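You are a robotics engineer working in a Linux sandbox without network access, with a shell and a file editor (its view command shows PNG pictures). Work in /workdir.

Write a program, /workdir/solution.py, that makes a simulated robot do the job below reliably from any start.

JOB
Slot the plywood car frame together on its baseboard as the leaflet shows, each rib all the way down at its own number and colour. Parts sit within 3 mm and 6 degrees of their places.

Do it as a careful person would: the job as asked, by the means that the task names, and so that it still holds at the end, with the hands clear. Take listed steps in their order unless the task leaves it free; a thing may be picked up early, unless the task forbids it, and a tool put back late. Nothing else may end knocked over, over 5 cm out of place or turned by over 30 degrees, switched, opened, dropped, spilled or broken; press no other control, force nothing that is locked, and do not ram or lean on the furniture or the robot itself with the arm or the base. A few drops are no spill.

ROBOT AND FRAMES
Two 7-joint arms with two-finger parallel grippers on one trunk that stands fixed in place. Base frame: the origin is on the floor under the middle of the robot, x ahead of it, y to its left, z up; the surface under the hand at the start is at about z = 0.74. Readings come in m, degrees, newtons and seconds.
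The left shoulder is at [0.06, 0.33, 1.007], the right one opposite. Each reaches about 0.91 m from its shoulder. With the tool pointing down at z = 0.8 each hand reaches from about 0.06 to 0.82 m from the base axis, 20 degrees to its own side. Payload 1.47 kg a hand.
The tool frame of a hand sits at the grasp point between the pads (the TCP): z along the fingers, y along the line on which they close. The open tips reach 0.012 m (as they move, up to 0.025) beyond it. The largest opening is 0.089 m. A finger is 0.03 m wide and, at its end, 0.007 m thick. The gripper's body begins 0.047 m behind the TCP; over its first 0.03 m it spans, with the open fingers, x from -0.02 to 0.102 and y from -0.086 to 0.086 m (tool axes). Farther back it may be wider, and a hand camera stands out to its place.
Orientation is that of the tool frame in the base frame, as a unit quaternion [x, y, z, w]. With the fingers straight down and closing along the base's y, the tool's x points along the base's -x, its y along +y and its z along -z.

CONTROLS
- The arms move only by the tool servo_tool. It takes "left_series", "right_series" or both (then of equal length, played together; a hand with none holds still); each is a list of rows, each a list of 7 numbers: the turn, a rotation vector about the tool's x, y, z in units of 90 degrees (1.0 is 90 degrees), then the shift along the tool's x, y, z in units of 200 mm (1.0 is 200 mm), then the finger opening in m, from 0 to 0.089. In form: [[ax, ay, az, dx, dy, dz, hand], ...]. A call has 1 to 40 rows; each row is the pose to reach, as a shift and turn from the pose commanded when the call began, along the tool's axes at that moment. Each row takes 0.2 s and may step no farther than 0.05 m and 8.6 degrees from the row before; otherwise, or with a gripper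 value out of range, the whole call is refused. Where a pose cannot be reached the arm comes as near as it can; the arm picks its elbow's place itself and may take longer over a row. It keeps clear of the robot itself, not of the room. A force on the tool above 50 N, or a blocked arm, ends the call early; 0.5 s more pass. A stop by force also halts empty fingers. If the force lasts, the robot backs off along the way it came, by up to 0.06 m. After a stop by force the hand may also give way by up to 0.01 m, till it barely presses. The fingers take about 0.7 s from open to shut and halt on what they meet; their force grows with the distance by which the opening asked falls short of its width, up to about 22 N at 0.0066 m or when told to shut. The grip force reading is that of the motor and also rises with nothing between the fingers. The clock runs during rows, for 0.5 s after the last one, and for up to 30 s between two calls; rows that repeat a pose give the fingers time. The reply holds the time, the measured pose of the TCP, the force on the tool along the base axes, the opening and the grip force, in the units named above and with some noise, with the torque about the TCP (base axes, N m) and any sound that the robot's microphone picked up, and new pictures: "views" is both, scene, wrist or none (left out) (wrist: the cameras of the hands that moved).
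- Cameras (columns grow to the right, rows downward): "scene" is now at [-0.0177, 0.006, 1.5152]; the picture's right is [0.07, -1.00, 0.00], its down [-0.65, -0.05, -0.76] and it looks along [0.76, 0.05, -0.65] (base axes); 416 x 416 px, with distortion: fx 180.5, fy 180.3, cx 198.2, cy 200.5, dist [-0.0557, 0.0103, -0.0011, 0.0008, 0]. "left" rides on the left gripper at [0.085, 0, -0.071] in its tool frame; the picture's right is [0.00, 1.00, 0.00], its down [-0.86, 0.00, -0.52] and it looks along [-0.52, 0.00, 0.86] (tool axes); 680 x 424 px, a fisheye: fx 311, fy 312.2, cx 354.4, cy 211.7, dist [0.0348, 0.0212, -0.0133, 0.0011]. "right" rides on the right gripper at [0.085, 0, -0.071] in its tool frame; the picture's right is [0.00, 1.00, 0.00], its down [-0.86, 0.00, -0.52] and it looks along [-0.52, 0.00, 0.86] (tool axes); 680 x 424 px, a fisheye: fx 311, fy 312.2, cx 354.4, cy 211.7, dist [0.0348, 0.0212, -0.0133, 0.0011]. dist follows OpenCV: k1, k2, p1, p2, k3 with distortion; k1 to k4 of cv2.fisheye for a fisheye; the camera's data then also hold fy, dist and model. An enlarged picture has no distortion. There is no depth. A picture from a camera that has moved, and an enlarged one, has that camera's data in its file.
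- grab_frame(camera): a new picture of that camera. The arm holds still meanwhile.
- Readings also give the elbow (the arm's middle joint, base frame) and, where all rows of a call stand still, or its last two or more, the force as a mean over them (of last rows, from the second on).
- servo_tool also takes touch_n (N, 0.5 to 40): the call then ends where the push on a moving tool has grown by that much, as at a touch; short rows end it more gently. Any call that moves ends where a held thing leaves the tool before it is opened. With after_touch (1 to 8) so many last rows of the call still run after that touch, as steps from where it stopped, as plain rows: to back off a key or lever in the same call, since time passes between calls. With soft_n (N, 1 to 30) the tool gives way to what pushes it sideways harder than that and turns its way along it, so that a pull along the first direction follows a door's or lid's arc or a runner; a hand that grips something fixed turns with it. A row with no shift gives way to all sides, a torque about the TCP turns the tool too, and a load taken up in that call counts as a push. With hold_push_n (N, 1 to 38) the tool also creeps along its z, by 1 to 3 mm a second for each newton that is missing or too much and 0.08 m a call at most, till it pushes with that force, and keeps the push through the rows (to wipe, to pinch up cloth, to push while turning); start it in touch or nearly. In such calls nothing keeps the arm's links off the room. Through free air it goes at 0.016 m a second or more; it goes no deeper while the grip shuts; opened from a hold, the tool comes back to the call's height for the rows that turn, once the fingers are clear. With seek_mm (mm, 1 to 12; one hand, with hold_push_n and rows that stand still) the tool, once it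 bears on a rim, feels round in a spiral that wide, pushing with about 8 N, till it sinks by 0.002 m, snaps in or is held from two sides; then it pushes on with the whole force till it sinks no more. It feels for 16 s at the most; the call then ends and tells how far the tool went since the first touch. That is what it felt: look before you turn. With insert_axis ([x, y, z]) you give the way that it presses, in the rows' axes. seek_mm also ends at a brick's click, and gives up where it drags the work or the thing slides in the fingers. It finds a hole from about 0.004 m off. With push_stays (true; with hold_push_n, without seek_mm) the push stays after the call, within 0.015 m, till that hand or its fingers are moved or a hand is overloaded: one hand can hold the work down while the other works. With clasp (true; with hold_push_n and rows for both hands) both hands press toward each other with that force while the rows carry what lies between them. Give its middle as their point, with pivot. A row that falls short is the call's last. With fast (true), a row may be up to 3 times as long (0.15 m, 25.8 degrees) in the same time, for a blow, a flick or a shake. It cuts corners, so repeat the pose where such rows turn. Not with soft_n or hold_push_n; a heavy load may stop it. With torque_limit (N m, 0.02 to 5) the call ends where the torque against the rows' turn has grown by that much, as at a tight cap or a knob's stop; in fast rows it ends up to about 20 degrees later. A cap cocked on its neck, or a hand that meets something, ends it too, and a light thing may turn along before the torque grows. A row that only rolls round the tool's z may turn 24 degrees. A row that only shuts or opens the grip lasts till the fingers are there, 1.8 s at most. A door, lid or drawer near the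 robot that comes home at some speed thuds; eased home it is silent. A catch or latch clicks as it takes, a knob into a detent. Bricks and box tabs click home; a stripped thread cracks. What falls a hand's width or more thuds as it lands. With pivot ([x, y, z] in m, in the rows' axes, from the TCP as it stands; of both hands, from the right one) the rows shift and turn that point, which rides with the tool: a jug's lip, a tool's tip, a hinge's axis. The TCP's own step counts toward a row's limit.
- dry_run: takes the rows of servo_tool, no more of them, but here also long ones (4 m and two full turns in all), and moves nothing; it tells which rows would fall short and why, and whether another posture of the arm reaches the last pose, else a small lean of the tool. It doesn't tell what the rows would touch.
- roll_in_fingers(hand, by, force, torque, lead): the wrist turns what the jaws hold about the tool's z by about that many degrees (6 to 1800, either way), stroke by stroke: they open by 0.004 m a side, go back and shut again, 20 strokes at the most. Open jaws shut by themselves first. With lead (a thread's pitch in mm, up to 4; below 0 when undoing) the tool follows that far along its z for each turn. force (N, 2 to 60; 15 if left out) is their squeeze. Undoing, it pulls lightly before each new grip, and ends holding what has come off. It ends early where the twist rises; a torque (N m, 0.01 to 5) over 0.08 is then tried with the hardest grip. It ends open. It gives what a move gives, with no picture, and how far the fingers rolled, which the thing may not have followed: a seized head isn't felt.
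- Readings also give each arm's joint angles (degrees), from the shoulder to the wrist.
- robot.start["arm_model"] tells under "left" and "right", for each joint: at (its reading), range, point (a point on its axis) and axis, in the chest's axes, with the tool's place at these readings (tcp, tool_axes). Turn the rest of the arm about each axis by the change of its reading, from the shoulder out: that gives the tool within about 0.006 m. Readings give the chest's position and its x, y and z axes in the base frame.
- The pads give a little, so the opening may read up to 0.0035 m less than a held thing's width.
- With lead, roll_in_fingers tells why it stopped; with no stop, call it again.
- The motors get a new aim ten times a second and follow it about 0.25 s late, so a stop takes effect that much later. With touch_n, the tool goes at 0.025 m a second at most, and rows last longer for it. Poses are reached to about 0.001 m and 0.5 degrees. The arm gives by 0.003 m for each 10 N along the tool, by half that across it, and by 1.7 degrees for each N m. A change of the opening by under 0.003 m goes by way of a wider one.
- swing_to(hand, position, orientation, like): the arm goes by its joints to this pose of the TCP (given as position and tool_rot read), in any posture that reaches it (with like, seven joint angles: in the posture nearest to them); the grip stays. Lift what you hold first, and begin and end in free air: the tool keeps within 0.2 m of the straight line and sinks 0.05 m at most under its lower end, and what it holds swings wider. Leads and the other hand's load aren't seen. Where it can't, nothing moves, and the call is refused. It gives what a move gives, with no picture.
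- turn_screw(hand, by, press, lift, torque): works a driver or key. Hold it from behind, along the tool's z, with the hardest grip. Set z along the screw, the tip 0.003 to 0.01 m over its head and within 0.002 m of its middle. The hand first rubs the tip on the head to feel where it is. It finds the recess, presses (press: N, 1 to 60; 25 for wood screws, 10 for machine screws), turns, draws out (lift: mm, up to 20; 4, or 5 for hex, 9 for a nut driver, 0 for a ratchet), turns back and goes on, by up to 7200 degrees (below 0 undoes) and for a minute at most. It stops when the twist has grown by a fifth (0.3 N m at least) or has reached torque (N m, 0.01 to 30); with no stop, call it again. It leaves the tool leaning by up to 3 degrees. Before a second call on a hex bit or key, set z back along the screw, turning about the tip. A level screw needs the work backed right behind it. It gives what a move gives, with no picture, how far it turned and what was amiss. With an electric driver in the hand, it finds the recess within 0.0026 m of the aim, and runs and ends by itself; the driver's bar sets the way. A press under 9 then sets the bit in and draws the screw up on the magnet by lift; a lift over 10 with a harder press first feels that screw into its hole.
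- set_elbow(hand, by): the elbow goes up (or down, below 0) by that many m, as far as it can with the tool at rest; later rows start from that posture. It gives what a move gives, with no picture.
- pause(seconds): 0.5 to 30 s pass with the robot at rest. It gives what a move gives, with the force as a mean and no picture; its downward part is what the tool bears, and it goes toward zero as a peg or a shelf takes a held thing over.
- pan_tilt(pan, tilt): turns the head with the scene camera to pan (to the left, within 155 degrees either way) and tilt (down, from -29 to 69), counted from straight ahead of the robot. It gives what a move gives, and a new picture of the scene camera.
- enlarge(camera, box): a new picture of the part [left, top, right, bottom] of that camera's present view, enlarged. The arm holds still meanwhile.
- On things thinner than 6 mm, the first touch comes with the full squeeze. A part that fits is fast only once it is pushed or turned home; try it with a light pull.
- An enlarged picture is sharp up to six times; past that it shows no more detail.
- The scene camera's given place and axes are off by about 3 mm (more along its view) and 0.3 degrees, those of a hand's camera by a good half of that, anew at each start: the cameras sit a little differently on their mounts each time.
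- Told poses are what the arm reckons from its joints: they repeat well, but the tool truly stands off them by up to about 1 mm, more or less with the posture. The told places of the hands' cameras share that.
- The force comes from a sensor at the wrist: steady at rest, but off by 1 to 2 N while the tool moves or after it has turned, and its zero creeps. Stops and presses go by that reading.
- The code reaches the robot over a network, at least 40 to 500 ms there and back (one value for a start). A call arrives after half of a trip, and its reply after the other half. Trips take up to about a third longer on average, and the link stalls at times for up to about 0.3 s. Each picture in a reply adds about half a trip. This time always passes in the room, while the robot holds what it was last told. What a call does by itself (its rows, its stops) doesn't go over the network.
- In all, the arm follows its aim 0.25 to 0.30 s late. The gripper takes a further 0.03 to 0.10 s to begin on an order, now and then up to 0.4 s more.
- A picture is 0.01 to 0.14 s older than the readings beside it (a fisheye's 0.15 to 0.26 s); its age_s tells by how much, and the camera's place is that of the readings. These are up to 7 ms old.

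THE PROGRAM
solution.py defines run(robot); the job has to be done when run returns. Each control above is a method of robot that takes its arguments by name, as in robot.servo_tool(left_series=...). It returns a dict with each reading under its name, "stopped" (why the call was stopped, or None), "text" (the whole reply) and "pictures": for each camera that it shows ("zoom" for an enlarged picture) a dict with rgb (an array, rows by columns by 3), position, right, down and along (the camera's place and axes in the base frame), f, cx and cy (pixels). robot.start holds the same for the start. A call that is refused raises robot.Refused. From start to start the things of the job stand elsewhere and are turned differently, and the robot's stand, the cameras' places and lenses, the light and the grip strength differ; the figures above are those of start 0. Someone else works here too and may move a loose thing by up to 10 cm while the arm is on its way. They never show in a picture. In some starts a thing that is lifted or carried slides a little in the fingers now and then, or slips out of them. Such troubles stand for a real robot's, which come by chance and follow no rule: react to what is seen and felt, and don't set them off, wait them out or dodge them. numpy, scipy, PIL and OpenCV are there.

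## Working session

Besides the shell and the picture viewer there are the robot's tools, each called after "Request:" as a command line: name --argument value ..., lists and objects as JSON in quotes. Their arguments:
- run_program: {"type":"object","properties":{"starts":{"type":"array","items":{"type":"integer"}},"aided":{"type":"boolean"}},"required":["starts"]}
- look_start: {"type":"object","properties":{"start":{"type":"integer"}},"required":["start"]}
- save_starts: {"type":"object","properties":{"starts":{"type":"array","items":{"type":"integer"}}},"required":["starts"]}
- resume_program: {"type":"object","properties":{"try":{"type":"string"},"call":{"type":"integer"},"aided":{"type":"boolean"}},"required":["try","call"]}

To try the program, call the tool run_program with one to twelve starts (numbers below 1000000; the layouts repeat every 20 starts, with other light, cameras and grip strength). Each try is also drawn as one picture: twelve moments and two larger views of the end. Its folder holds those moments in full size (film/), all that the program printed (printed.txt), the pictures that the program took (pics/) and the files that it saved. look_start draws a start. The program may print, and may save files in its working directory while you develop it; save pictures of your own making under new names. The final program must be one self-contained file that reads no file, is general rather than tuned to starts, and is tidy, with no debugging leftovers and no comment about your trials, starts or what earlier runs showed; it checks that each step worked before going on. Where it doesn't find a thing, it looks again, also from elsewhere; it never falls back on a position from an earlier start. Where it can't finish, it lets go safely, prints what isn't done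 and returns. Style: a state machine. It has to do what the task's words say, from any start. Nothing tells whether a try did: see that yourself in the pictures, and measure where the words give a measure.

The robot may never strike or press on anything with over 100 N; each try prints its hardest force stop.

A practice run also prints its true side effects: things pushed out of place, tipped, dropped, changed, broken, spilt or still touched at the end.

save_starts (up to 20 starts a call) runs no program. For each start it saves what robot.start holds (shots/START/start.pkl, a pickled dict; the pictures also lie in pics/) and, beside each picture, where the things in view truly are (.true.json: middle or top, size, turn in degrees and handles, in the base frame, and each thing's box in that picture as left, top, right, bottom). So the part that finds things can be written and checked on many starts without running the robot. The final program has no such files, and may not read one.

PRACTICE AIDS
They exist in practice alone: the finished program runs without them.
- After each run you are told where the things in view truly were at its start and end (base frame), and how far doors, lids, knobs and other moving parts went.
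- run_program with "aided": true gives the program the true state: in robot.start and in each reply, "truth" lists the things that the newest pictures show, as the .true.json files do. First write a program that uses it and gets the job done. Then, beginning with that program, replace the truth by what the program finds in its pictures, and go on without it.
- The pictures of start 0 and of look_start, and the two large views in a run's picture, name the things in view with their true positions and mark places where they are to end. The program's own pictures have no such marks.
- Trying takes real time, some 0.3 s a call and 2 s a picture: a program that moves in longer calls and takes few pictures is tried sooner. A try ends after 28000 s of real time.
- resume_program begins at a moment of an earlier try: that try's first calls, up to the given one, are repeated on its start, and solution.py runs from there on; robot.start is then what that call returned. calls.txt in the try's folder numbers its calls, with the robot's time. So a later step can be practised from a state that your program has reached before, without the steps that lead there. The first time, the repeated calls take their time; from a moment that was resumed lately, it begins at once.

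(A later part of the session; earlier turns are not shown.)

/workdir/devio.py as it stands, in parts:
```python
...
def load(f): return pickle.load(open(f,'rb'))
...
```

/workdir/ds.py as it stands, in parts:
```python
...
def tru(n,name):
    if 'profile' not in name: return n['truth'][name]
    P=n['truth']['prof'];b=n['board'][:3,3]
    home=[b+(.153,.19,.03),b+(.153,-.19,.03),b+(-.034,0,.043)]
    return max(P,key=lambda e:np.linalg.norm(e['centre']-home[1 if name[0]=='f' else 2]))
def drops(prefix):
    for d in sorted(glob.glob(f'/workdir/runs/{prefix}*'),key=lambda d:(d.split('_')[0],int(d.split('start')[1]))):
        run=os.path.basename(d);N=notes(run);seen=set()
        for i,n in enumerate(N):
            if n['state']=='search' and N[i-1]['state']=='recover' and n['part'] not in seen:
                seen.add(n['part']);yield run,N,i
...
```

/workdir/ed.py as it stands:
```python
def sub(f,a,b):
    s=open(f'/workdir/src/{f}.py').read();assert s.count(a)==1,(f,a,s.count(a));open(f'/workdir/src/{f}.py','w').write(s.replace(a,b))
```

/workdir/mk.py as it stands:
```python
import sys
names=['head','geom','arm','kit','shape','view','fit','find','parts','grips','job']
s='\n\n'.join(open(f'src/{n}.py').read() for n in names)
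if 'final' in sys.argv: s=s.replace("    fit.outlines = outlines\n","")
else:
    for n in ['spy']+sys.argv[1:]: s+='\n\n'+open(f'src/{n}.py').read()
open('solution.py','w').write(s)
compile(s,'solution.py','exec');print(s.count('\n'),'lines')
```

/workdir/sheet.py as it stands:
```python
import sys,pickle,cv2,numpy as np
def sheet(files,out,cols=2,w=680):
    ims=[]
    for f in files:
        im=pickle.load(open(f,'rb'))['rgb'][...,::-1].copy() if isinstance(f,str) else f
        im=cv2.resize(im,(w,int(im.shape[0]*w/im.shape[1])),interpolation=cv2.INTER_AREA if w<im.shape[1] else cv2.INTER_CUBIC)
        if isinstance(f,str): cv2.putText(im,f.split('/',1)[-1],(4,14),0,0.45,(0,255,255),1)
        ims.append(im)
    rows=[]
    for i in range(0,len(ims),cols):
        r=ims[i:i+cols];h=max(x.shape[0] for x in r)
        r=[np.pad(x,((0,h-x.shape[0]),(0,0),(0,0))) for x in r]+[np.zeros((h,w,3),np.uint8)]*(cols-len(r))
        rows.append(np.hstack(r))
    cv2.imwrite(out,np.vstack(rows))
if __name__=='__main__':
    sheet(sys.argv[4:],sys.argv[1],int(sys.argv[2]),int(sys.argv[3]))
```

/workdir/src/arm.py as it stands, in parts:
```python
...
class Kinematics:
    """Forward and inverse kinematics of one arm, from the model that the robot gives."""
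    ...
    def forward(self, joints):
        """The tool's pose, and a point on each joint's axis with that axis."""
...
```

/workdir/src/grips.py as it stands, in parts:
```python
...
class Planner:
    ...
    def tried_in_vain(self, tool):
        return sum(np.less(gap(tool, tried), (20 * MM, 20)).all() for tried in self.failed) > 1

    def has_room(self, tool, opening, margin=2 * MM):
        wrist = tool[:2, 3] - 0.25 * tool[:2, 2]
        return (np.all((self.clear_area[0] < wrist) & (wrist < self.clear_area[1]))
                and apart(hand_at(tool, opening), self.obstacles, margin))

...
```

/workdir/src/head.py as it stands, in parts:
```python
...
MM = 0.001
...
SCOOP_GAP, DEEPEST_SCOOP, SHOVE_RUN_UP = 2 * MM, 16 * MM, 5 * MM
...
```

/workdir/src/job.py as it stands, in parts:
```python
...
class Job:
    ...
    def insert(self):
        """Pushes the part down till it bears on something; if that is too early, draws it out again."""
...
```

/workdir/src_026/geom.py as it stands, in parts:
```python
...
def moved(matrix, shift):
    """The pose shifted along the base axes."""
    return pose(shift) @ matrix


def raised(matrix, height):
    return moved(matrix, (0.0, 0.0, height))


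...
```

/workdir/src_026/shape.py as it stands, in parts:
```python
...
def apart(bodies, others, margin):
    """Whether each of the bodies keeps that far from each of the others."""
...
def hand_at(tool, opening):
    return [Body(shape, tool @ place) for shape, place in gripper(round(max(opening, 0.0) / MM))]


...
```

```bash
cd /workdir && cat > e2.py <<'EOF'
from ed import sub
sub('grips','''                if (not self.tried_in_vain(start) and apart(hand_at(start, 0.0), [part], 2 * MM)
                        and all(self.has_room(moved(start, way * run), 0.0, MM)
                                for run in np.linspace(distance + SHOVE_RUN_UP, 0.0, 5))):
                    yield start
''','''                path = [moved(start, way * run) for run in np.linspace(distance + SHOVE_RUN_UP, 0.0, 10)]
                path += [raised(end, height * MM) for end in (path[0], start) for height in (15, 30, 50)]
                if (not self.tried_in_vain(start) and apart(hand_at(start, 0.0), [part], 2 * MM)
                        and all(self.has_room(tool, 0.0, MM) for tool in path)):
                    yield start
''')
EOF
python e2.py; cat mkres.py | head -30; python mk.py res
```

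```text
"""writes src/res.py: states of the 020 landings for resume_program"""
from ds import *
import base64,zlib
GT=pickle.load(open('gt020.pkl','rb'));ST={};STARTS={};order=[q.name for q in m.kit_parts()];last=None
for run,N,i in drops('020'):
    if run not in STARTS:
        st,log=pickle.load(gzip.open(f'runs/{run}/log.pkl.gz'));STARTS[run]={k:v for k,v in st.items() if k not in('truth','text')};known={}
    n=N[i-1];name=N[i]['part'];known[name]=GT[run,i][1];r=log[N[i]['n0']-1][2]
    left={k:known.get(k,p) for k,p in n['todo'].items() if order.index(k)<order.index(name)}
    ST[round(r['clock'],1),tuple(r['left_position'])]=dict(run=run,part=name,left=left,arm=n['arm'],**{k:n[k] for k in('board','todo','done','holders','cams')})
    e=tru(N[i],name)
    if not any(name in x['done'] for x in N): print(run[9:],name[:3],'t%d'%e['tilt'],'call',N[i]['n0'],'left',[k[:3] for k in left])
def plain(x):
    if isinstance(x,np.ndarray): return ('ND',x.tolist())
    if isinstance(x,dict): return {k:plain(v) for k,v in x.items()}
    if isinstance(x,(list,tuple)): return [plain(v) for v in x]
    return x
blob=base64.b64encode(zlib.compress(pickle.dumps(plain((ST,STARTS))),9)).decode()
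open('src/res.py','w').write('''import base64,zlib
def _un(x):
    if isinstance(x,tuple): return np.array(x[1])
    if isinstance(x,dict): return {k:_un(v) for k,v in x.items()}
    if isinstance(x,list): return [_un(v) for v in x]
    return x
ST,STARTS=_un(pickle.loads(zlib.decompress(base64.b64decode(%r))))
_run=run
class Resumed:
    def __init__(s,robot):
        s.robot=robot;now=robot.start;s.Refused=robot.Refused
        s.state=ST[min(ST,key=lambda k:abs(k[0]-now['clock'])/30+1e3*np.linalg.norm(np.array(k[1])-now['left_position']))]
1973 lines
```

```bash
cd /workdir && cat > /tmp/ls.py <<'EOF'
import sys;sys.path.insert(0,'/workdir')
from ds import *
for run,N,i in drops('020'):
    name=N[i]['part'];e=tru(N[i],name)
    if not any(name in x['done'] for x in N): print(run[9:],name[:3],'t%d'%e['tilt'],N[i]['n0'],end=' | ')
EOF
python /tmp/ls.py
```

```text
0 red t90 163 | 0 ora t9 192 | 0 gre t25 221 | 0 tea t51 349 | 1 red t59 152 | 1 ora t21 181 | 1 tea t51 263 | 2 yel t74 271 | 2 tea t75 352 | 2 pur t8 436 | 3 red t90 136 | 3 ora t8 164 | 3 tea t47 245 | 3 pur t0 325 | 3 bla t90 380 | 5 sec t69 80 | 5 red t90 109 | 5 ora t0 136 | 5 yel t101 303 | 5 gre t106 331 | 5 tea t90 359 | 5 blu t90 388 | 6 yel t1 253 | 6 gre t25 308 | 6 tea t64 433 | 6 pur t64 514 | 8 ora t32 190 | 8 gre t16 273 | 9 red t0 134 | 9 ora t0 162 | 9 gre t100 190 | 9 bla t90 382 | 10 fir t49 49 | 10 red t90 107 | 10 blu t101 347 | 10 bla t99 442 | 11 tea t43 324 | 
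```

Request:
resume_program --try "020_start2" --call 271 --aided true

```text
start 2: the program ran to its end; ended at 635 s after 48 calls; force stops 0; side effects: none; picture: runs/027_start2/film.png
truly, at the start (base frame, m): side profile middle [0.703, 0.345, 0.803], turned -90.0 degrees; side profile middle [0.703, -0.035, 0.803], turned -90.0 degrees; red taped rib middle [0.585, 0.445, 0.775], turned 0.0 degrees; orange taped rib middle [0.585, -0.18, 0.78], turned 0.0 degrees; yellow taped rib middle [0.585, -0.09, 0.784], turned 0.0 degrees; green taped rib middle [0.585, 0.535, 0.796], turned 0.0 degrees; teal taped rib middle [0.585, -0.135, 0.8], turned 0.0 degrees; blue taped rib middle [0.585, 0.4, 0.797], turned 0.0 degrees; purple taped rib middle [0.585, -0.225, 0.789], turned 0.0 degrees; black taped rib middle [0.585, 0.49, 0.784], turned 0.0 degrees; grooved baseboard middle [0.55, 0.155, 0.762], turned -90.0 degrees; frame board middle [0.585, 0.155, 0.752], turned -90.0 degrees
truly, at the end (base frame, m): side profile middle [0.516, 0.156, 0.815], turned -90.0 degrees; side profile middle [0.584, 0.155, 0.815], turned -90.0 degrees; red taped rib middle [0.55, 0.015, 0.795], turned 0.0 degrees; orange taped rib middle [0.55, 0.055, 0.8], turned 0.0 degrees; yellow taped rib middle [0.55, 0.095, 0.804], turned -1.0 degrees; green taped rib middle [0.585, 0.535, 0.796], turned 0.0 degrees; teal taped rib middle [0.585, -0.135, 0.8], turned 0.0 degrees; blue taped rib middle [0.585, 0.4, 0.797], turned 0.0 degrees; purple taped rib middle [0.585, -0.225, 0.789], turned 0.0 degrees; black taped rib middle [0.585, 0.49, 0.784], turned 0.0 degrees; grooved baseboard middle [0.55, 0.155, 0.762], turned -90.0 degrees; frame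 board middle [0.585, 0.155, 0.752], turned -90.0 degrees; frame leaflet middle [0.873, 0.161, 0.873], turned -86.0 degrees
0-13 538s search>locate yellow r sh[0.85, 0.91, 0.91, 0.91, 0.51, 0.32] part[0.4 0.3 0.0 -0.6 2.0]
13-20 569s locate>grasp yellow r sh[] part[0.3 0.4 0.0 -0.3 0.7]
20-23 587s grasp>lift yellow r sh[] w=12.9/6 at=-74,65 d=8 sc=40 lean=45 z=[0.6 0.4 -0.8]
23-24 591s lift>inspect yellow r sh[] w=5.9
24-30 600s inspect>carry yellow r sh[0.79, 0.19, 0.19, 0.21, 0.17, 0.22] part[-0.3 1.0 1.4 0.1 0.3]
30-33 609s carry>align yellow r sh[] w=5.9
33-41 618s align>insert yellow r sh[0.86, 0.82, 0.91, 0.75, 0.84, 0.82] part[-0.1 1.2 0.2 0.2 0.1] board[-0.2 1.0 -0.2 0.1 0.0] prof[0.1 0.1 0.0]
41-42 626s insert>release yellow r sh[] short=0.2 F=[-0.2 -0.2  0.7]
42-44 630s release>verify yellow r sh[]
The yellow rib is in its place.
44-48 633s verify>locate yellow r sh[0.94, 0.69, 0.71, 0.7] part[0.2 1.5 0.0 0.6 -0.2] board[-0.3 1.2 -0.4 0.2 0.0] prof[0.2 0.3 -0.0] seat[0.0 -0.1 -0.1][-0.7 0.4 -0.5]
```

```bash
cd /workdir && python mk.py drop && cat sm.py
```

```text
1973 lines
"""short summary of dev.txt: only the parts that needed more than a plain re-grasp. run starts..."""
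import sys,re
for s in sys.argv[2:]:
    L=open(f'runs/{sys.argv[1]}_start{s}/dev.txt').read().split('\n');blocks=[];b=[]
    for l in L:
        if l.startswith('   ') and not l.startswith(('   ST','   SH','   RE')) or 'survey>' in l: continue
        b.append(l)
        if l.startswith('SKIP') or re.search(r'verify>(locate|finish)',l) and 'in its place' in b[-2]: blocks.append(b);b=[]
    blocks.append(b);plain=0;print('=====',s)
    for b in blocks:
        t='\n'.join(b);g=t.count('grasp>lift')+t.count('grasp>EXC')
        if g<=2 and not re.search('RELAY|shove|SKIP|STOP|sc=[1-9]',t) and t.count('Trouble')<=1 and b is not blocks[-1]: plain+='DROPPED' in t;continue
        k=max([0]+[i+1 for i,l in enumerate(b) if 'DROPPED' in l][:1]);out=[]
        for l in b[k:]:
            if re.search('recover>search|release>verify|carry>align|lift>carry|^The|insert>release|^$|locate>grasp|>EXC',l) and 'grasp>EXC' not in l: continue
            l=re.sub(r' sh\[[^]]*\]','',l);l=re.sub(r' (board|prof)\[.*','',l);l=re.sub(r'^(\d+)-\d+ \d+s',r'\1',l);l=l.replace('Trouble: the','!');out.append(l[:105])
        N=int(__import__('os').environ.get('N',14));print('\n'.join(out[:N])+(f'\n  ...{len(out)-N}: '+out[-1] if len(out)>N else '')+'\n-')
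    print('plain',plain)
```

Request:
run_program --starts '[41,42,43,46,49,64,65,67,70,68,73,71]' --aided true

```text
start 41: the program ran to its end; ended at 1451 s after 725 calls; force stops 0; side effects: none; picture: runs/028_start41/film.png
truly, at the start (base frame, m): side profile middle [0.603, 0.345, 0.803], turned -90.0 degrees; side profile middle [0.603, -0.035, 0.803], turned -90.0 degrees; red taped rib middle [0.485, 0.445, 0.775], turned 0.0 degrees; orange taped rib middle [0.485, -0.18, 0.78], turned 0.0 degrees; yellow taped rib middle [0.485, -0.09, 0.784], turned 0.0 degrees; green taped rib middle [0.485, 0.535, 0.796], turned 0.0 degrees; teal taped rib middle [0.485, -0.135, 0.8], turned 0.0 degrees; blue taped rib middle [0.485, 0.4, 0.797], turned 0.0 degrees; purple taped rib middle [0.485, -0.225, 0.789], turned 0.0 degrees; black taped rib middle [0.485, 0.49, 0.784], turned 0.0 degrees; grooved baseboard middle [0.45, 0.155, 0.762], turned -90.0 degrees; frame board middle [0.485, 0.155, 0.752], turned -90.0 degrees; frame leaflet middle [0.774, 0.248, 0.873], turned -91.0 degrees
truly, at the end (base frame, m): side profile middle [0.416, 0.155, 0.815], turned -90.0 degrees; side profile middle [0.484, 0.155, 0.815], turned -90.0 degrees; red taped rib middle [0.45, 0.015, 0.795], turned 0.0 degrees; orange taped rib middle [0.45, 0.055, 0.8], turned 0.0 degrees; yellow taped rib middle [0.45, 0.095, 0.804], turned 180.0 degrees; green taped rib middle [0.45, 0.135, 0.816], turned 0.0 degrees; teal taped rib middle [0.45, 0.175, 0.82], turned 0.0 degrees; blue taped rib middle [0.45, 0.215, 0.817], turned 0.0 degrees; purple taped rib middle [0.45, 0.255, 0.809], turned 0.0 degrees; black taped rib middle [0.45, 0.295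, 0.804], turned -180.0 degrees; frame leaflet middle [0.774, 0.248, 0.873], turned -91.0 degrees; grooved baseboard middle [0.45, 0.155, 0.762], turned -90.0 degrees; frame board middle [0.485, 0.155, 0.752], turned -90.0 degrees
The frame is complete.
RESULT fir red ora yel gre tea blu pur bla

start 42: the program ran to its end; ended at 1683 s after 770 calls; force stops 0; side effects: none; picture: runs/028_start42/film.png
truly, at the start (base frame, m): side profile middle [0.703, 0.345, 0.803], turned -90.0 degrees; side profile middle [0.703, -0.035, 0.803], turned -90.0 degrees; red taped rib middle [0.585, 0.445, 0.775], turned 0.0 degrees; orange taped rib middle [0.585, -0.18, 0.78], turned 0.0 degrees; yellow taped rib middle [0.585, -0.09, 0.784], turned 0.0 degrees; green taped rib middle [0.585, 0.535, 0.796], turned 0.0 degrees; teal taped rib middle [0.585, -0.135, 0.8], turned 0.0 degrees; blue taped rib middle [0.585, 0.4, 0.797], turned 0.0 degrees; purple taped rib middle [0.585, -0.225, 0.789], turned 0.0 degrees; black taped rib middle [0.585, 0.49, 0.784], turned 0.0 degrees; grooved baseboard middle [0.55, 0.155, 0.762], turned -90.0 degrees; frame board middle [0.585, 0.155, 0.752], turned -90.0 degrees
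truly, at the end (base frame, m): side profile middle [0.516, 0.154, 0.815], turned -90.0 degrees; side profile middle [0.584, 0.155, 0.815], turned -90.0 degrees; red taped rib middle [0.55, 0.015, 0.795], turned 0.0 degrees; orange taped rib middle [0.655, -0.197, 0.761], turned 9.0 degrees; yellow taped rib middle [0.55, 0.095, 0.804], turned 0.0 degrees; green taped rib middle [0.551, 0.134, 0.816], turned 0.0 degrees; teal taped rib middle [0.551, 0.175, 0.82], turned 0.0 degrees; blue taped rib middle [0.55, 0.214, 0.817], turned 0.0 degrees; purple taped rib middle [0.55, 0.254, 0.809], turned 0.0 degrees; black taped rib middle [0.55, 0.294, 0.804], turned 0.0 degrees; grooved baseboard middle [0.55, 0.155, 0.762], turned -90.0 degrees; frame board middle [0.585, 0.155, 0.752], turned -90.0 degrees
The frame is complete.
RESULT fir red ora Xora:many trie yel gre tea blu bla

start 43: the program ran to its end; ended at 1118 s after 584 calls; force stops 0; side effects: none; picture: runs/028_start43/film.png
truly, at the start (base frame, m): side profile middle [0.703, 0.195, 0.803], turned -90.0 degrees; side profile middle [0.703, -0.185, 0.803], turned -90.0 degrees; red taped rib middle [0.585, 0.295, 0.775], turned 0.0 degrees; orange taped rib middle [0.585, -0.33, 0.78], turned 0.0 degrees; yellow taped rib middle [0.585, -0.24, 0.784], turned 0.0 degrees; green taped rib middle [0.585, 0.385, 0.796], turned 0.0 degrees; teal taped rib middle [0.585, -0.285, 0.8], turned 0.0 degrees; blue taped rib middle [0.585, 0.25, 0.797], turned 0.0 degrees; purple taped rib middle [0.585, -0.375, 0.789], turned 0.0 degrees; black taped rib middle [0.585, 0.34, 0.784], turned 0.0 degrees; grooved baseboard middle [0.55, 0.005, 0.762], turned -90.0 degrees; frame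 board middle [0.585, 0.005, 0.752], turned -90.0 degrees
truly, at the end (base frame, m): side profile middle [0.516, 0.005, 0.815], turned -90.0 degrees; side profile middle [0.584, 0.005, 0.815], turned -90.0 degrees; red taped rib middle [0.55, -0.135, 0.795], turned -180.0 degrees; orange taped rib middle [0.55, -0.095, 0.8], turned 0.0 degrees; yellow taped rib middle [0.401, -0.126, 0.748], turned -38.0 degrees; green taped rib middle [0.55, -0.015, 0.816], turned 0.0 degrees; teal taped rib middle [0.55, 0.025, 0.82], turned 0.0 degrees; blue taped rib middle [0.55, 0.065, 0.817], turned 0.0 degrees; purple taped rib middle [0.55, 0.105, 0.809], turned 0.0 degrees; black taped rib middle [0.55, 0.145, 0.804], turned 0.0 degrees; grooved baseboard middle [0.55, 0.005, 0.762], turned -90.0 degrees; frame board middle [0.585, 0.005, 0.752], turned -90.0 degrees
The frame is complete.
RESULT sec red ora yel Xyel:get at t gre tea blu pur bla

start 46: the program ran to its end; ended at 1515 s after 691 calls; force stops 0; side effects: none; picture: runs/028_start46/film.png
truly, at the start (base frame, m): side profile middle [0.703, 0.195, 0.803], turned -90.0 degrees; side profile middle [0.703, -0.185, 0.803], turned -90.0 degrees; red taped rib middle [0.585, 0.295, 0.775], turned 0.0 degrees; orange taped rib middle [0.585, -0.33, 0.78], turned 0.0 degrees; yellow taped rib middle [0.585, -0.24, 0.784], turned 0.0 degrees; green taped rib middle [0.585, 0.385, 0.796], turned 0.0 degrees; teal taped rib middle [0.585, -0.285, 0.8], turned 0.0 degrees; blue taped rib middle [0.585, 0.25, 0.797], turned 0.0 degrees; purple taped rib middle [0.585, -0.375, 0.789], turned 0.0 degrees; black taped rib middle [0.585, 0.34, 0.784], turned 0.0 degrees; grooved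 baseboard middle [0.55, 0.005, 0.762], turned -90.0 degrees; frame board middle [0.585, 0.005, 0.752], turned -90.0 degrees
truly, at the end (base frame, m): side profile middle [0.516, 0.005, 0.815], turned -90.0 degrees; side profile middle [0.584, 0.005, 0.815], turned -90.0 degrees; red taped rib middle [0.551, -0.135, 0.795], turned 0.0 degrees; orange taped rib middle [0.551, -0.325, 0.764], turned -1.0 degrees; yellow taped rib middle [0.551, -0.055, 0.804], turned 0.0 degrees; green taped rib middle [0.55, -0.015, 0.816], turned 0.0 degrees; teal taped rib middle [0.55, 0.026, 0.82], turned 0.0 degrees; blue taped rib middle [0.55, 0.065, 0.817], turned 0.0 degrees; purple taped rib middle [0.55, 0.105, 0.809], turned 180.0 degrees; black taped rib middle [0.55, 0.145, 0.804], turned 0.0 degrees; grooved baseboard middle [0.55, 0.005, 0.762], turned -90.0 degrees; frame board middle [0.585, 0.005, 0.752], turned -90.0 degrees
The frame is complete.
RESULT fir red ora Xora:ange rib yel gre blu pur bla

start 49: the program crashed; ended at 2381 s after 1102 calls; force stops 0; side effects: none; picture: runs/028_start49/film.png
truly, at the start (base frame, m): side profile middle [0.653, 0.245, 0.803], turned -90.0 degrees; side profile middle [0.653, -0.135, 0.803], turned -90.0 degrees; red taped rib middle [0.535, 0.345, 0.775], turned 0.0 degrees; orange taped rib middle [0.535, -0.28, 0.78], turned 0.0 degrees; yellow taped rib middle [0.535, -0.19, 0.784], turned 0.0 degrees; green taped rib middle [0.535, 0.435, 0.796], turned 0.0 degrees; teal taped rib middle [0.535, -0.235, 0.8], turned 0.0 degrees; blue taped rib middle [0.535, 0.3, 0.797], turned 0.0 degrees; purple taped rib middle [0.535, -0.325, 0.789], turned 0.0 degrees; black taped rib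 middle [0.535, 0.39, 0.784], turned 0.0 degrees; grooved baseboard middle [0.5, 0.055, 0.762], turned -90.0 degrees; frame board middle [0.535, 0.055, 0.752], turned -90.0 degrees; frame leaflet middle [0.814, 0.119, 0.873], turned -93.0 degrees
truly, at the end (base frame, m): side profile middle [0.466, 0.056, 0.815], turned -90.0 degrees; side profile middle [0.534, 0.055, 0.815], turned -90.0 degrees; red taped rib middle [0.5, -0.085, 0.795], turned 0.0 degrees; orange taped rib middle [0.5, -0.045, 0.8], turned 0.0 degrees; yellow taped rib middle [0.5, -0.005, 0.804], turned 0.0 degrees; green taped rib middle [0.5, 0.035, 0.816], turned 0.0 degrees; teal taped rib middle [0.5, 0.075, 0.82], turned 0.0 degrees; blue taped rib middle [0.499, 0.116, 0.817], turned -1.0 degrees; purple taped rib middle [0.592, -0.262, 0.767], turned 18.0 degrees; black taped rib middle [0.519, 0.394, 0.784], turned 0.0 degrees; grooved baseboard middle [0.5, 0.055, 0.762], turned -90.0 degrees; frame board middle [0.535, 0.055, 0.752], turned -90.0 degrees; orange t-shirt middle [1.015, -0.302, 0.784], its own corners (two of the hem, then the upper outer ends) [[0.921, -0.31, 0.743], [1.026, -0.283, 0.742], [0.934, -0.431, 0.752], [0.946, -0.242, 0.741]], the middle of its top edge [1.125, -0.334, 0.744], 12% lying open; frame leaflet middle [0.814, 0.119, 0.873], turned -93.0 degrees
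too long

start 64: the program ran to its end; ended at 2190 s after 891 calls; force stops 0; side effects: none; picture: runs/028_start64/film.png
truly, at the start (base frame, m): side profile middle [0.753, 0.345, 0.803], turned -90.0 degrees; side profile middle [0.753, -0.035, 0.803], turned -90.0 degrees; red taped rib middle [0.635, 0.445, 0.775], turned 0.0 degrees; orange taped rib middle [0.635, -0.18, 0.78], turned 0.0 degrees; yellow taped rib middle [0.635, -0.09, 0.784], turned 0.0 degrees; green taped rib middle [0.635, 0.535, 0.796], turned 0.0 degrees; teal taped rib middle [0.635, -0.135, 0.8], turned 0.0 degrees; blue taped rib middle [0.635, 0.4, 0.797], turned 0.0 degrees; purple taped rib middle [0.635, -0.225, 0.789], turned 0.0 degrees; black taped rib middle [0.635, 0.49, 0.784], turned 0.0 degrees; grooved baseboard middle [0.6, 0.155, 0.762], turned -90.0 degrees; frame board middle [0.635, 0.155, 0.752], turned -90.0 degrees
truly, at the end (base frame, m): side profile middle [0.565, 0.154, 0.815], turned -90.0 degrees; side profile middle [0.633, 0.155, 0.815], turned -90.0 degrees; red taped rib middle [0.599, 0.015, 0.795], turned 0.0 degrees; orange taped rib middle [0.599, 0.055, 0.8], turned 0.0 degrees; yellow taped rib middle [0.599, 0.094, 0.804], turned 0.0 degrees; green taped rib middle [0.787, 0.375, 0.762], turned -38.0 degrees; teal taped rib middle [0.599, 0.175, 0.82], turned 0.0 degrees; blue taped rib middle [0.599, 0.214, 0.817], turned -180.0 degrees; purple taped rib middle [0.599, 0.254, 0.809], turned 0.0 degrees; black taped rib middle [0.599, 0.295, 0.804], turned 0.0 degrees; grooved baseboard middle [0.599, 0.154, 0.762], turned -90.0 degrees; frame board middle [0.634, 0.155, 0.752], turned -90.0 degrees
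The frame is complete.
RESULT red ora yel gre Xgre:n get at tea blu pur bla

start 65: the program ran to its end; ended at 1346 s after 696 calls; force stops 0; side effects: none; picture: runs/028_start65/film.png
truly, at the start (base frame, m): side profile middle [0.753, 0.245, 0.803], turned -90.0 degrees; side profile middle [0.753, -0.135, 0.803], turned -90.0 degrees; red taped rib middle [0.635, 0.345, 0.775], turned 0.0 degrees; orange taped rib middle [0.635, -0.28, 0.78], turned 0.0 degrees; yellow taped rib middle [0.635, -0.19, 0.784], turned 0.0 degrees; green taped rib middle [0.635, 0.435, 0.796], turned 0.0 degrees; teal taped rib middle [0.635, -0.235, 0.8], turned 0.0 degrees; blue taped rib middle [0.635, 0.3, 0.797], turned 0.0 degrees; purple taped rib middle [0.635, -0.325, 0.789], turned 0.0 degrees; black taped rib middle [0.635, 0.39, 0.784], turned 0.0 degrees; grooved baseboard middle [0.6, 0.055, 0.762], turned -90.0 degrees; frame board middle [0.635, 0.055, 0.752], turned -90.0 degrees
truly, at the end (base frame, m): side profile middle [0.568, 0.055, 0.815], turned -90.0 degrees; side profile middle [0.636, 0.054, 0.815], turned -90.0 degrees; red taped rib middle [0.601, -0.085, 0.795], turned 0.0 degrees; orange taped rib middle [0.602, -0.045, 0.8], turned 0.0 degrees; yellow taped rib middle [0.602, -0.005, 0.804], turned 0.0 degrees; green taped rib middle [0.602, 0.035, 0.816], turned 0.0 degrees; teal taped rib middle [0.603, 0.075, 0.82], turned -1.0 degrees; blue taped rib middle [0.603, 0.115, 0.817], turned 0.0 degrees; purple taped rib middle [0.603, 0.155, 0.809], turned 0.0 degrees; black taped rib middle [0.604, 0.194, 0.804], turned 0.0 degrees; grooved baseboard middle [0.602, 0.055, 0.762], turned -90.0 degrees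; frame board middle [0.635, 0.055, 0.752], turned -90.0 degrees
The frame is complete.
RESULT red ora yel gre tea blu pur bla

start 67: the program ran to its end; ended at 1422 s after 713 calls; force stops 0; side effects: none; picture: runs/028_start67/film.png
truly, at the start (base frame, m): side profile middle [0.753, 0.295, 0.803], turned -90.0 degrees; side profile middle [0.753, -0.085, 0.803], turned -90.0 degrees; red taped rib middle [0.635, 0.395, 0.775], turned 0.0 degrees; orange taped rib middle [0.635, -0.23, 0.78], turned 0.0 degrees; yellow taped rib middle [0.635, -0.14, 0.784], turned 0.0 degrees; green taped rib middle [0.635, 0.485, 0.796], turned 0.0 degrees; teal taped rib middle [0.635, -0.185, 0.8], turned 0.0 degrees; blue taped rib middle [0.635, 0.35, 0.797], turned 0.0 degrees; purple taped rib middle [0.635, -0.275, 0.789], turned 0.0 degrees; black taped rib middle [0.635, 0.44, 0.784], turned 0.0 degrees; grooved baseboard middle [0.6, 0.105, 0.762], turned -90.0 degrees; frame board middle [0.635, 0.105, 0.752], turned -90.0 degrees
truly, at the end (base frame, m): side profile middle [0.566, 0.104, 0.815], turned -90.0 degrees; side profile middle [0.812, -0.089, 0.754], turned -91.0 degrees; red taped rib middle [0.6, -0.036, 0.795], turned 0.0 degrees; orange taped rib middle [0.6, 0.004, 0.8], turned 0.0 degrees; yellow taped rib middle [0.6, 0.044, 0.804], turned 0.0 degrees; green taped rib middle [0.6, 0.084, 0.816], turned 0.0 degrees; teal taped rib middle [0.6, 0.124, 0.82], turned 0.0 degrees; blue taped rib middle [0.6, 0.164, 0.817], turned 180.0 degrees; purple taped rib middle [0.601, 0.204, 0.809], turned 0.0 degrees; black taped rib middle [0.601, 0.244, 0.804], turned 0.0 degrees; grooved baseboard middle [0.6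, 0.105, 0.762], turned -90.0 degrees; frame board middle [0.635, 0.105, 0.752], turned -90.0 degrees
The frame is complete.
RESULT fir sec Xsec:profile red ora yel gre tea blu pur bla

start 70: the program ran to its end; ended at 1110 s after 536 calls; force stops 0; side effects: none; picture: runs/028_start70/film.png
truly, at the start (base frame, m): side profile middle [0.703, 0.145, 0.803], turned -90.0 degrees; side profile middle [0.703, -0.235, 0.803], turned -90.0 degrees; red taped rib middle [0.585, 0.245, 0.775], turned 0.0 degrees; orange taped rib middle [0.585, -0.38, 0.78], turned 0.0 degrees; yellow taped rib middle [0.585, -0.29, 0.784], turned 0.0 degrees; green taped rib middle [0.585, 0.335, 0.796], turned 0.0 degrees; teal taped rib middle [0.585, -0.335, 0.8], turned 0.0 degrees; blue taped rib middle [0.585, 0.2, 0.797], turned 0.0 degrees; purple taped rib middle [0.585, -0.425, 0.789], turned 0.0 degrees; black taped rib middle [0.585, 0.29, 0.784], turned 0.0 degrees; grooved baseboard middle [0.55, -0.045, 0.762], turned -90.0 degrees; frame board middle [0.585, -0.045, 0.752], turned -90.0 degrees
truly, at the end (base frame, m): side profile middle [0.516, -0.045, 0.815], turned -90.0 degrees; side profile middle [0.584, -0.045, 0.815], turned -90.0 degrees; red taped rib middle [0.55, -0.185, 0.795], turned 0.0 degrees; orange taped rib middle [0.55, -0.145, 0.8], turned 0.0 degrees; yellow taped rib middle [0.55, -0.105, 0.804], turned 0.0 degrees; green taped rib middle [0.55, -0.065, 0.816], turned 0.0 degrees; teal taped rib middle [0.55, -0.025, 0.82], turned 0.0 degrees; blue taped rib middle [0.55, 0.015, 0.817], turned 0.0 degrees; purple taped rib middle [0.55, 0.055, 0.809], turned 0.0 degrees; black taped rib middle [0.55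, 0.095, 0.804], turned 0.0 degrees; grooved baseboard middle [0.55, -0.045, 0.762], turned -90.0 degrees; frame board middle [0.585, -0.045, 0.752], turned -90.0 degrees
The frame is complete.
RESULT red ora yel gre tea blu pur bla

start 68: the program ran to its end; ended at 1081 s after 619 calls; force stops 0; side effects: none; picture: runs/028_start68/film.png
truly, at the start (base frame, m): side profile middle [0.603, 0.245, 0.803], turned -90.0 degrees; side profile middle [0.603, -0.135, 0.803], turned -90.0 degrees; red taped rib middle [0.485, 0.345, 0.775], turned 0.0 degrees; orange taped rib middle [0.485, -0.28, 0.78], turned 0.0 degrees; yellow taped rib middle [0.485, -0.19, 0.784], turned 0.0 degrees; green taped rib middle [0.485, 0.435, 0.796], turned 0.0 degrees; teal taped rib middle [0.485, -0.235, 0.8], turned 0.0 degrees; blue taped rib middle [0.485, 0.3, 0.797], turned 0.0 degrees; purple taped rib middle [0.485, -0.325, 0.789], turned 0.0 degrees; black taped rib middle [0.485, 0.39, 0.784], turned 0.0 degrees; grooved baseboard middle [0.45, 0.055, 0.762], turned -90.0 degrees; frame board middle [0.485, 0.055, 0.752], turned -90.0 degrees
truly, at the end (base frame, m): side profile middle [0.416, 0.055, 0.815], turned -90.0 degrees; side profile middle [0.484, 0.055, 0.815], turned -90.0 degrees; red taped rib middle [0.45, -0.085, 0.795], turned 0.0 degrees; orange taped rib middle [0.45, -0.045, 0.8], turned 0.0 degrees; yellow taped rib middle [0.45, -0.005, 0.804], turned 0.0 degrees; green taped rib middle [0.45, 0.035, 0.816], turned 0.0 degrees; teal taped rib middle [0.45, 0.075, 0.82], turned 0.0 degrees; blue taped rib middle [0.45, 0.115, 0.817], turned 0.0 degrees; purple taped rib middle [0.45, 0.155, 0.809], turned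 0.0 degrees; black taped rib middle [0.45, 0.195, 0.804], turned -180.0 degrees; grooved baseboard middle [0.45, 0.055, 0.762], turned -90.0 degrees; frame board middle [0.485, 0.055, 0.752], turned -90.0 degrees
The frame is complete.
RESULT fir sec red ora yel gre tea blu pur bla

start 73: the program ran to its end; ended at 1117 s after 616 calls; force stops 0; side effects: none; picture: runs/028_start73/film.png
truly, at the start (base frame, m): side profile middle [0.703, 0.345, 0.803], turned -90.0 degrees; side profile middle [0.703, -0.035, 0.803], turned -90.0 degrees; red taped rib middle [0.585, 0.445, 0.775], turned 0.0 degrees; orange taped rib middle [0.585, -0.18, 0.78], turned 0.0 degrees; yellow taped rib middle [0.585, -0.09, 0.784], turned 0.0 degrees; green taped rib middle [0.585, 0.535, 0.796], turned 0.0 degrees; teal taped rib middle [0.585, -0.135, 0.8], turned 0.0 degrees; blue taped rib middle [0.585, 0.4, 0.797], turned 0.0 degrees; purple taped rib middle [0.585, -0.225, 0.789], turned 0.0 degrees; black taped rib middle [0.585, 0.49, 0.784], turned 0.0 degrees; grooved baseboard middle [0.55, 0.155, 0.762], turned -90.0 degrees; frame board middle [0.585, 0.155, 0.752], turned -90.0 degrees
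truly, at the end (base frame, m): side profile middle [0.516, 0.155, 0.815], turned -90.0 degrees; side profile middle [0.584, 0.155, 0.815], turned -90.0 degrees; red taped rib middle [0.55, 0.015, 0.795], turned 0.0 degrees; orange taped rib middle [0.55, 0.055, 0.8], turned 0.0 degrees; yellow taped rib middle [0.55, 0.095, 0.804], turned 0.0 degrees; green taped rib middle [0.55, 0.135, 0.816], turned 0.0 degrees; teal taped rib middle [0.55, 0.175, 0.82], turned 0.0 degrees; blue taped rib middle [0.55, 0.215, 0.817], turned 0.0 degrees; purple taped rib middle [0.55, 0.255, 0.809], turned 0.0 degrees; black taped rib middle [0.55, 0.295, 0.804], turned 0.0 degrees; grooved baseboard middle [0.55, 0.155, 0.762], turned -90.0 degrees; frame board middle [0.585, 0.155, 0.752], turned -90.0 degrees
The frame is complete.
RESULT fir red ora yel gre tea blu pur bla

start 71: the program ran to its end; ended at 1668 s after 719 calls; force stops 0; side effects: none; picture: runs/028_start71/film.png
truly, at the start (base frame, m): side profile middle [0.703, 0.195, 0.803], turned -90.0 degrees; side profile middle [0.703, -0.185, 0.803], turned -90.0 degrees; red taped rib middle [0.585, 0.295, 0.775], turned 0.0 degrees; orange taped rib middle [0.585, -0.33, 0.78], turned 0.0 degrees; yellow taped rib middle [0.585, -0.24, 0.784], turned 0.0 degrees; green taped rib middle [0.585, 0.385, 0.796], turned 0.0 degrees; teal taped rib middle [0.585, -0.285, 0.8], turned 0.0 degrees; blue taped rib middle [0.585, 0.25, 0.797], turned 0.0 degrees; purple taped rib middle [0.585, -0.375, 0.789], turned 0.0 degrees; black taped rib middle [0.585, 0.34, 0.784], turned 0.0 degrees; grooved baseboard middle [0.55, 0.005, 0.762], turned -90.0 degrees; frame board middle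 [0.585, 0.005, 0.752], turned -90.0 degrees
truly, at the end (base frame, m): side profile middle [0.516, 0.005, 0.815], turned -90.0 degrees; side profile middle [0.584, 0.005, 0.815], turned -90.0 degrees; red taped rib middle [0.551, -0.135, 0.795], turned 0.0 degrees; orange taped rib middle [0.551, -0.095, 0.8], turned 0.0 degrees; yellow taped rib middle [0.551, -0.055, 0.804], turned 0.0 degrees; green taped rib middle [0.551, -0.015, 0.816], turned 0.0 degrees; teal taped rib middle [0.551, 0.025, 0.82], turned 0.0 degrees; blue taped rib middle [0.551, 0.065, 0.817], turned -180.0 degrees; purple taped rib middle [0.55, 0.105, 0.809], turned 0.0 degrees; black taped rib middle [0.55, 0.145, 0.804], turned 0.0 degrees; grooved baseboard middle [0.55, 0.005, 0.762], turned -90.0 degrees; frame board middle [0.585, 0.005, 0.752], turned -90.0 degrees
The frame is complete.
RESULT red ora yel gre tea blu pur bla
```

```bash
cd /workdir && N=26 python sm.py 028 42 43 46 | cut -c1-130
```

```text
===== 42
191 search>locate orange r part[0.4 1.1 -0.1 0.1 0.4]
211 grasp>EXC orange r w=0.0/6 at=-78,29 d=8 sc=50 lean=90 z=[0.6 -0.4 -0.7] RELAY
! fingers did not close on the orange rib.
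   STOP 215 430.1 row 1 (right hand): the held thing left the tool; the comma
217 search>locate orange r part[-0.1 0.9 -0.6 0.6 -0.1]
232 locate>shove orange r part[-0.1 0.9 -0.6 0.6 -0.1]
232 shove>search orange r
238 search>locate orange r part[-0.2 0.6 -0.2 0.3 0.5]
253 locate>shove orange r part[-0.2 0.6 -0.2 0.3 0.5]
253 shove>search orange r
258 search>locate orange r part[-0.3 0.6 0.7 -0.2 0.2]
   STOP 274 602.3 ght hand): the arm was blocked; the commanded pose is now t
! right arm was stopped: stopped (right hand): the arm was blocked; the commanded pose is now the measure
276 search>locate orange r part[-0.3 0.4 0.5 -0.2 0.2]
   STOP 290 643.7 ght hand): the arm was blocked; the commanded pose is now t
! right arm was stopped: stopped (right hand): the arm was blocked; the commanded pose is now the measure
292 search>locate orange r part[-0.1 0.3 -0.0 -0.2 0.5]
   STOP 307 690.2 row 2 (right hand): the arm was blocked; the commanded pose
! right arm was stopped on its way.
309 search>locate orange r part[-0.3 0.4 0.0 -0.2 0.5]
   STOP 323 732.0 ght hand): the arm was blocked (forearm on something outsid
! right arm was stopped: stopped (right hand): the arm was blocked (forearm on something outside); the co
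325 search>locate orange r part[-0.3 0.4 0.1 -0.3 0.3]
   STOP 339 773.9 ght hand): the arm was blocked; the commanded pose is now t
! right arm was stopped: stopped (right hand): the arm was blocked; the commanded pose is now the measure
341 search>locate orange r part[-0.1 0.4 -0.3 -0.3 0.6]
  ...13: SKIP orange rib: too many tries have failed
-
434 search>locate yellow r part[0.5 0.7 -1.2 0.1 0.4]
447 locate>shove yellow r part[0.5 0.7 -1.2 0.1 0.4]
447 shove>search yellow r
453 search>locate yellow r part[0.2 0.9 0.1 0.1 0.2]
476 grasp>lift yellow l w=11.5/6 at=69,74 d=8 sc=40 lean=15 z=[-0.2 -0.4 -0.9]
479 lift>inspect yellow l w=6.0
480 inspect>carry yellow l part[-0.7 0.5 0.7 -0.0 -0.3]
489 align>insert yellow l part[-2.2 0.4 2.4 0.0 0.2]
500 verify>locate yellow l part[-0.4 -0.7 0.4 -0.2 0.3]
-
   STOP 672 1495.0 row 19 (right hand): the arm was blocked (forearm on someth
670 grasp>EXC purple r w=14.7/6 at=0,77 d=22 sc=0 lean=40 z=[0.6 0.1 -0.8]
! hand met something on its way to the purple rib.
675 search>locate purple r part[0.2 0.5 0.4 -0.2 0.1]
696 grasp>lift purple r w=6.0/6 at=0,77 d=22 sc=0 lean=40 z=[0.6 0.1 -0.8]
700 align>insert purple r part[0.0 1.1 -1.5 0.3 -0.8]
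711 verify>locate purple r part[-1.0 0.9 1.5 0.3 0.2]
-
769 finish>None  l
RESULT fir red ora Xora:many trie yel gre tea blu bla
-
plain 6
===== 43
133 search>locate red l part[1.0 -0.1 -0.0 -0.1 -1.0]
153 grasp>EXC red l w=0.0/6 at=-69,1 d=8 sc=40 lean=120 z=[0.7 0.4 -0.6] RELAY
! fingers did not close on the red rib.
159 search>locate red l part[0.8 -0.3 0.0 -0.3 -1.3]
181 grasp>lift red l w=14.1/6 at=63,6 d=16 sc=30 lean=105 z=[0.7 0.2 -0.7] RELAY
   REFUSED swing_to {'position': [0.6, 0.04, 1.05], 'like': [12.81, 15.31, 0.0, 97.45, 57.35, 66.55, 78.5
185 carry>hand_over red l w=6.0
189 hand_over>carry red r part[0.1 0.2 0.9 0.3 0.4] w=6.0
205 align>insert red r part[0.3 -0.0 -0.2 0.2 0.2]
216 verify>locate red r part[-0.3 -0.1 -0.3 0.3 0.5]
-
286 search>locate yellow r part[0.8 0.1 -0.9 -0.2 -0.3]
299 locate>shove yellow r part[0.8 0.1 -0.9 -0.2 -0.3]
SKIP yellow rib: no hand can get at the yellow rib
-
315 search>locate green l part[1.2 -1.0 -0.5 -0.1 0.1]
335 grasp>lift green l w=12.3/6 at=-72,61 d=16 sc=30 lean=30 z=[0.4 0.7 -0.6]
338 lift>inspect green l w=6.0
339 inspect>carry green l part[1.1 0.6 0.3 -0.3 0.2]
   REFUSED swing_to {'position': [0.48, -0.02, 1.05], 'like': [46.95, -3.48, 0.0, 116.0, -31.31, 48.7, -1
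349 align>insert green l part[-0.7 -0.0 1.8 0.1 0.1]
361 verify>locate green l part[1.7 -0.8 -0.2 0.1 0.2]
-
581 finish>None  l
RESULT sec red ora yel Xyel:get at t gre tea blu pur bla
-
plain 6
===== 46
SKIP orange rib: the orange rib was not found
-
460 search>locate purple r part[0.4 -1.4 -0.8 0.3 -0.3]
   STOP 485 1052.4 row 1 (right hand): the held thing left the tool; the comma
480 grasp>EXC purple r w=0.0/6 at=46,-18 d=10 sc=30 lean=165 z=[0.2 -0.6 -0.7] RELAY
! fingers did not close on the purple rib.
488 search>locate purple r part[-0.3 -1.5 0.1 -0.1 0.1]
510 grasp>lift purple r w=74.0/75 at=-36,37 d=5 sc=0 lean=90 z=[-0.0 0.2 -1.0] RELAY
514 carry>hand_over purple r w=74.0
! hand met something on its way to the purple rib.
529 recover>carry purple r
530 carry>hand_over purple r w=74.0
! hand met something on its way to the purple rib.
543 recover>carry purple r
544 carry>hand_over purple r w=74.0
! hand met something on its way to the purple rib.
557 recover>carry purple r
558 carry>hand_over purple r w=74.0
! hand met something on its way to the purple rib.
571 recover>put_back purple r
572 put_back>search purple r
578 search>locate purple r part[-0.2 -0.8 -0.0 -0.1 0.2]
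598 grasp>lift purple r w=73.6/74 at=-40,37 d=9 sc=0 lean=90 z=[0.0 0.2 -1.0] RELAY
   REFUSED swing_to {'position': [0.57, -0.02, 1.05], 'like': [14.51, 27.26, 0.0, 75.69, 43.95, 88.5, 153
601 carry>hand_over purple r w=73.6
605 hand_over>carry purple l part[-0.5 -0.5 -0.9 -0.4 -0.0] w=6.0
621 align>insert purple l part[1.1 0.1 -0.0 -0.2 0.2]
632 verify>locate purple l part[1.0 0.1 0.6 -0.2 0.2]
-
689 finish>None  l
RESULT fir red ora Xora:ange rib yel gre blu pur bla
-
plain 6
```

```bash
cd /workdir && cat t31.py sp.py | head -40; grep -n "STOP\|SHORT\|REFUSED" runs/028_start*/dev.txt | grep -v "held thing\|REFUSED" | cut -c1-170 | head -50
```

```text
import gzip,pickle,sys,numpy as np
from scipy.spatial.transform import Rotation as R
st,log=pickle.load(gzip.open(f'runs/{sys.argv[1]}/log.pkl.gz'))
for k in map(int,sys.argv[2].split(',')):
    n,kw,r=log[k-1];h='left' if 'left_series' in kw or kw.get('hand')=='left' else 'right'
    print(k,n,{a:np.round(b,2).tolist() for a,b in kw.items() if a in('position','like')}, 'z',np.round(R.from_quat(kw['orientation']).as_matrix()[:,2],2) if 'orientation' in kw else '')
    print('   pos',r[h+'_position'],'z',np.round(R.from_quat(r[h+'_tool_rot']).as_matrix()[:,2],2),'elbow',r[h+'_elbow'],r[h+'_joint angles'],(r['stopped'] or '')[:80])
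"""sheet of logged pictures: run:call,call,..."""
from rp import *
ims=[]
for a in sys.argv[1:]:
    run,ks=a.split(':');st,log=loadlog(run)
    for k in map(int,ks.split(',')):
        k=min(i for i in range(k-1,len(log)) if log[i][2].get('pictures'));im=list(log[k][2]['pictures'].values())[0]['rgb'][...,::-1].copy()
        cv2.putText(im,f'{run[-2:]}:{k+1}',(5,20),0,.7,(0,255,255),2);ims.append(im)
sheet(ims,'v/a.png',min(3,len(ims)),620)
runs/028_start42/dev.txt:69:   STOP 274 602.3 ght hand): the arm was blocked; the commanded pose is now t
runs/028_start42/dev.txt:74:   STOP 290 643.7 ght hand): the arm was blocked; the commanded pose is now t
runs/028_start42/dev.txt:79:   STOP 307 690.2 row 2 (right hand): the arm was blocked; the commanded pose
runs/028_start42/dev.txt:84:   STOP 323 732.0 ght hand): the arm was blocked (forearm on something outsid
runs/028_start42/dev.txt:89:   STOP 339 773.9 ght hand): the arm was blocked; the commanded pose is now t
runs/028_start42/dev.txt:94:   STOP 356 820.9 row 2 (right hand): the arm was blocked; the commanded pose
runs/028_start42/dev.txt:99:   STOP 372 862.7 ght hand): the arm was blocked; the commanded pose is now t
runs/028_start42/dev.txt:104:   STOP 388 904.2 ght hand): the arm was blocked; the commanded pose is now t
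runs/028_start42/dev.txt:109:   STOP 404 945.1 ght hand): the arm was blocked; the commanded pose is now t
runs/028_start42/dev.txt:177:   STOP 672 1495.0 row 19 (right hand): the arm was blocked (forearm on someth
runs/028_start49/dev.txt:220:   STOP 971 2089.8 ght hand): the arm was blocked; the commanded pose is now t
runs/028_start49/dev.txt:225:   STOP 988 2130.8 ght hand): the arm was blocked; the commanded pose is now t
runs/028_start49/dev.txt:229:   STOP 991 2133.3 ght hand): the arm was blocked (hand on something outside);
```

```bash
cd /workdir && cat > t35.py <<'EOF'
from rp import *
import gzip
run=sys.argv[1];st,log=pickle.load(gzip.open(f'/workdir/runs/{run}/log.pkl.gz'))
k=int(run.split('start')[1])%20;S0=pickle.load(open(f'/workdir/shots/{k}/start.pkl','rb'))
for c in map(int,sys.argv[2:]):
    n,kw,r=log[c-1];h=kw.get('hand') or ('left' if 'left_series' in kw else 'right')
    if h+'_position' not in r: print(c,n);continue
    K=m.Kinematics(st,h);T,P,A=K.forward(np.radians(r[h+'_joint angles']))
    print(c,n,h,'tcp',T[:3,3].round(3),'z',T[:3,2].round(2),'x',T[:3,0].round(2),'q',np.round(r[h+'_joint angles']),'elb',P[3].round(2),'wr',P[5].round(2),'to',np.round(kw.get('position',[]),2),(r['stopped'] or '')[:90])
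EOF
python t35.py 028_start42 272 273 274 289 290 306 307 322 323 671 672 693 694
```

```text
272 pause right tcp [ 0.61 -0.19  0.97] z [ 0. -0. -1.] x [-0.71  0.71 -0.  ] q [   6.   19.    9.   93.   -3.   69. -119.] elb [ 0.2  -0.31  1.27] wr [ 0.54 -0.21  1.22] to [] 
273 grab_frame
274 swing_to right tcp [ 0.47 -0.31  0.96] z [-0.21  0.48 -0.85] x [0.84 0.53 0.09] q [ -7.   2.  -5. 116.  26.  82. -54.] elb [ 0.12 -0.34  1.3 ] wr [ 0.45 -0.41  1.2 ] to [ 0.44 -0.33  0.97] stopped (right hand): the arm was blocked; the commanded pose is now the measured one
289 grab_frame
290 swing_to right tcp [ 0.48 -0.31  0.96] z [-0.22  0.47 -0.86] x [0.83 0.56 0.09] q [ -6.   4.  -5. 114.  25.  83. -55.] elb [ 0.13 -0.34  1.3 ] wr [ 0.46 -0.41  1.2 ] to [ 0.44 -0.33  0.97] stopped (right hand): the arm was blocked; the commanded pose is now the measured one
306 swing_to right tcp [ 0.55 -0.31  0.97] z [-0.15  0.49 -0.86] x [ 0.98  0.17 -0.08] q [ -8.  13.  -2. 101.  28.  82. -27.] elb [ 0.18 -0.35  1.28] wr [ 0.51 -0.41  1.21] to [ 0.55 -0.32  0.97] 
307 servo_tool right tcp [ 0.55 -0.31  0.97] z [-0.15  0.49 -0.86] x [ 0.98  0.16 -0.08] q [ -8.  13.  -2. 102.  28.  81. -27.] elb [ 0.18 -0.35  1.28] wr [ 0.51 -0.41  1.21] to [] stopped in row 2 (right hand): the arm was blocked; the commanded pose is now the measured
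322 grab_frame
323 swing_to right tcp [ 0.47 -0.31  0.97] z [-0.23  0.5  -0.84] x [0.85 0.52 0.08] q [ -7.   3.  -4. 115.  27.  84. -53.] elb [ 0.13 -0.34  1.3 ] wr [ 0.46 -0.41  1.2 ] to [ 0.44 -0.33  0.97] stopped (right hand): the arm was blocked (forearm on something outside); the commanded po
671 servo_tool right tcp [ 0.58 -0.24  0.92] z [ 0.64  0.11 -0.76] x [ 0.76 -0.08  0.64] q [ 32.   3. -14. 141.  49.  -6. -30.] elb [ 0.12 -0.31  1.3 ] wr [ 0.38 -0.23  1.07] to [] 
672 servo_tool right tcp [ 0.59 -0.23  0.84] z [ 0.65  0.11 -0.75] x [ 0.76 -0.07  0.65] q [-28.  25.  52. 139.  50. -28. -40.] elb [ 0.21 -0.37  1.26] wr [ 0.38 -0.21  1.  ] to [] stopped in row 19 (right hand): the arm was blocked (forearm on something outside); the co
693 grab_frame
694 servo_tool right tcp [ 0.58 -0.24  0.92] z [ 0.64  0.1  -0.77] x [ 0.77 -0.08  0.63] q [ 48.   2. -34. 144.  19.  -6.  -3.] elb [ 0.12 -0.31  1.3 ] wr [ 0.37 -0.26  1.06] to [] 
```

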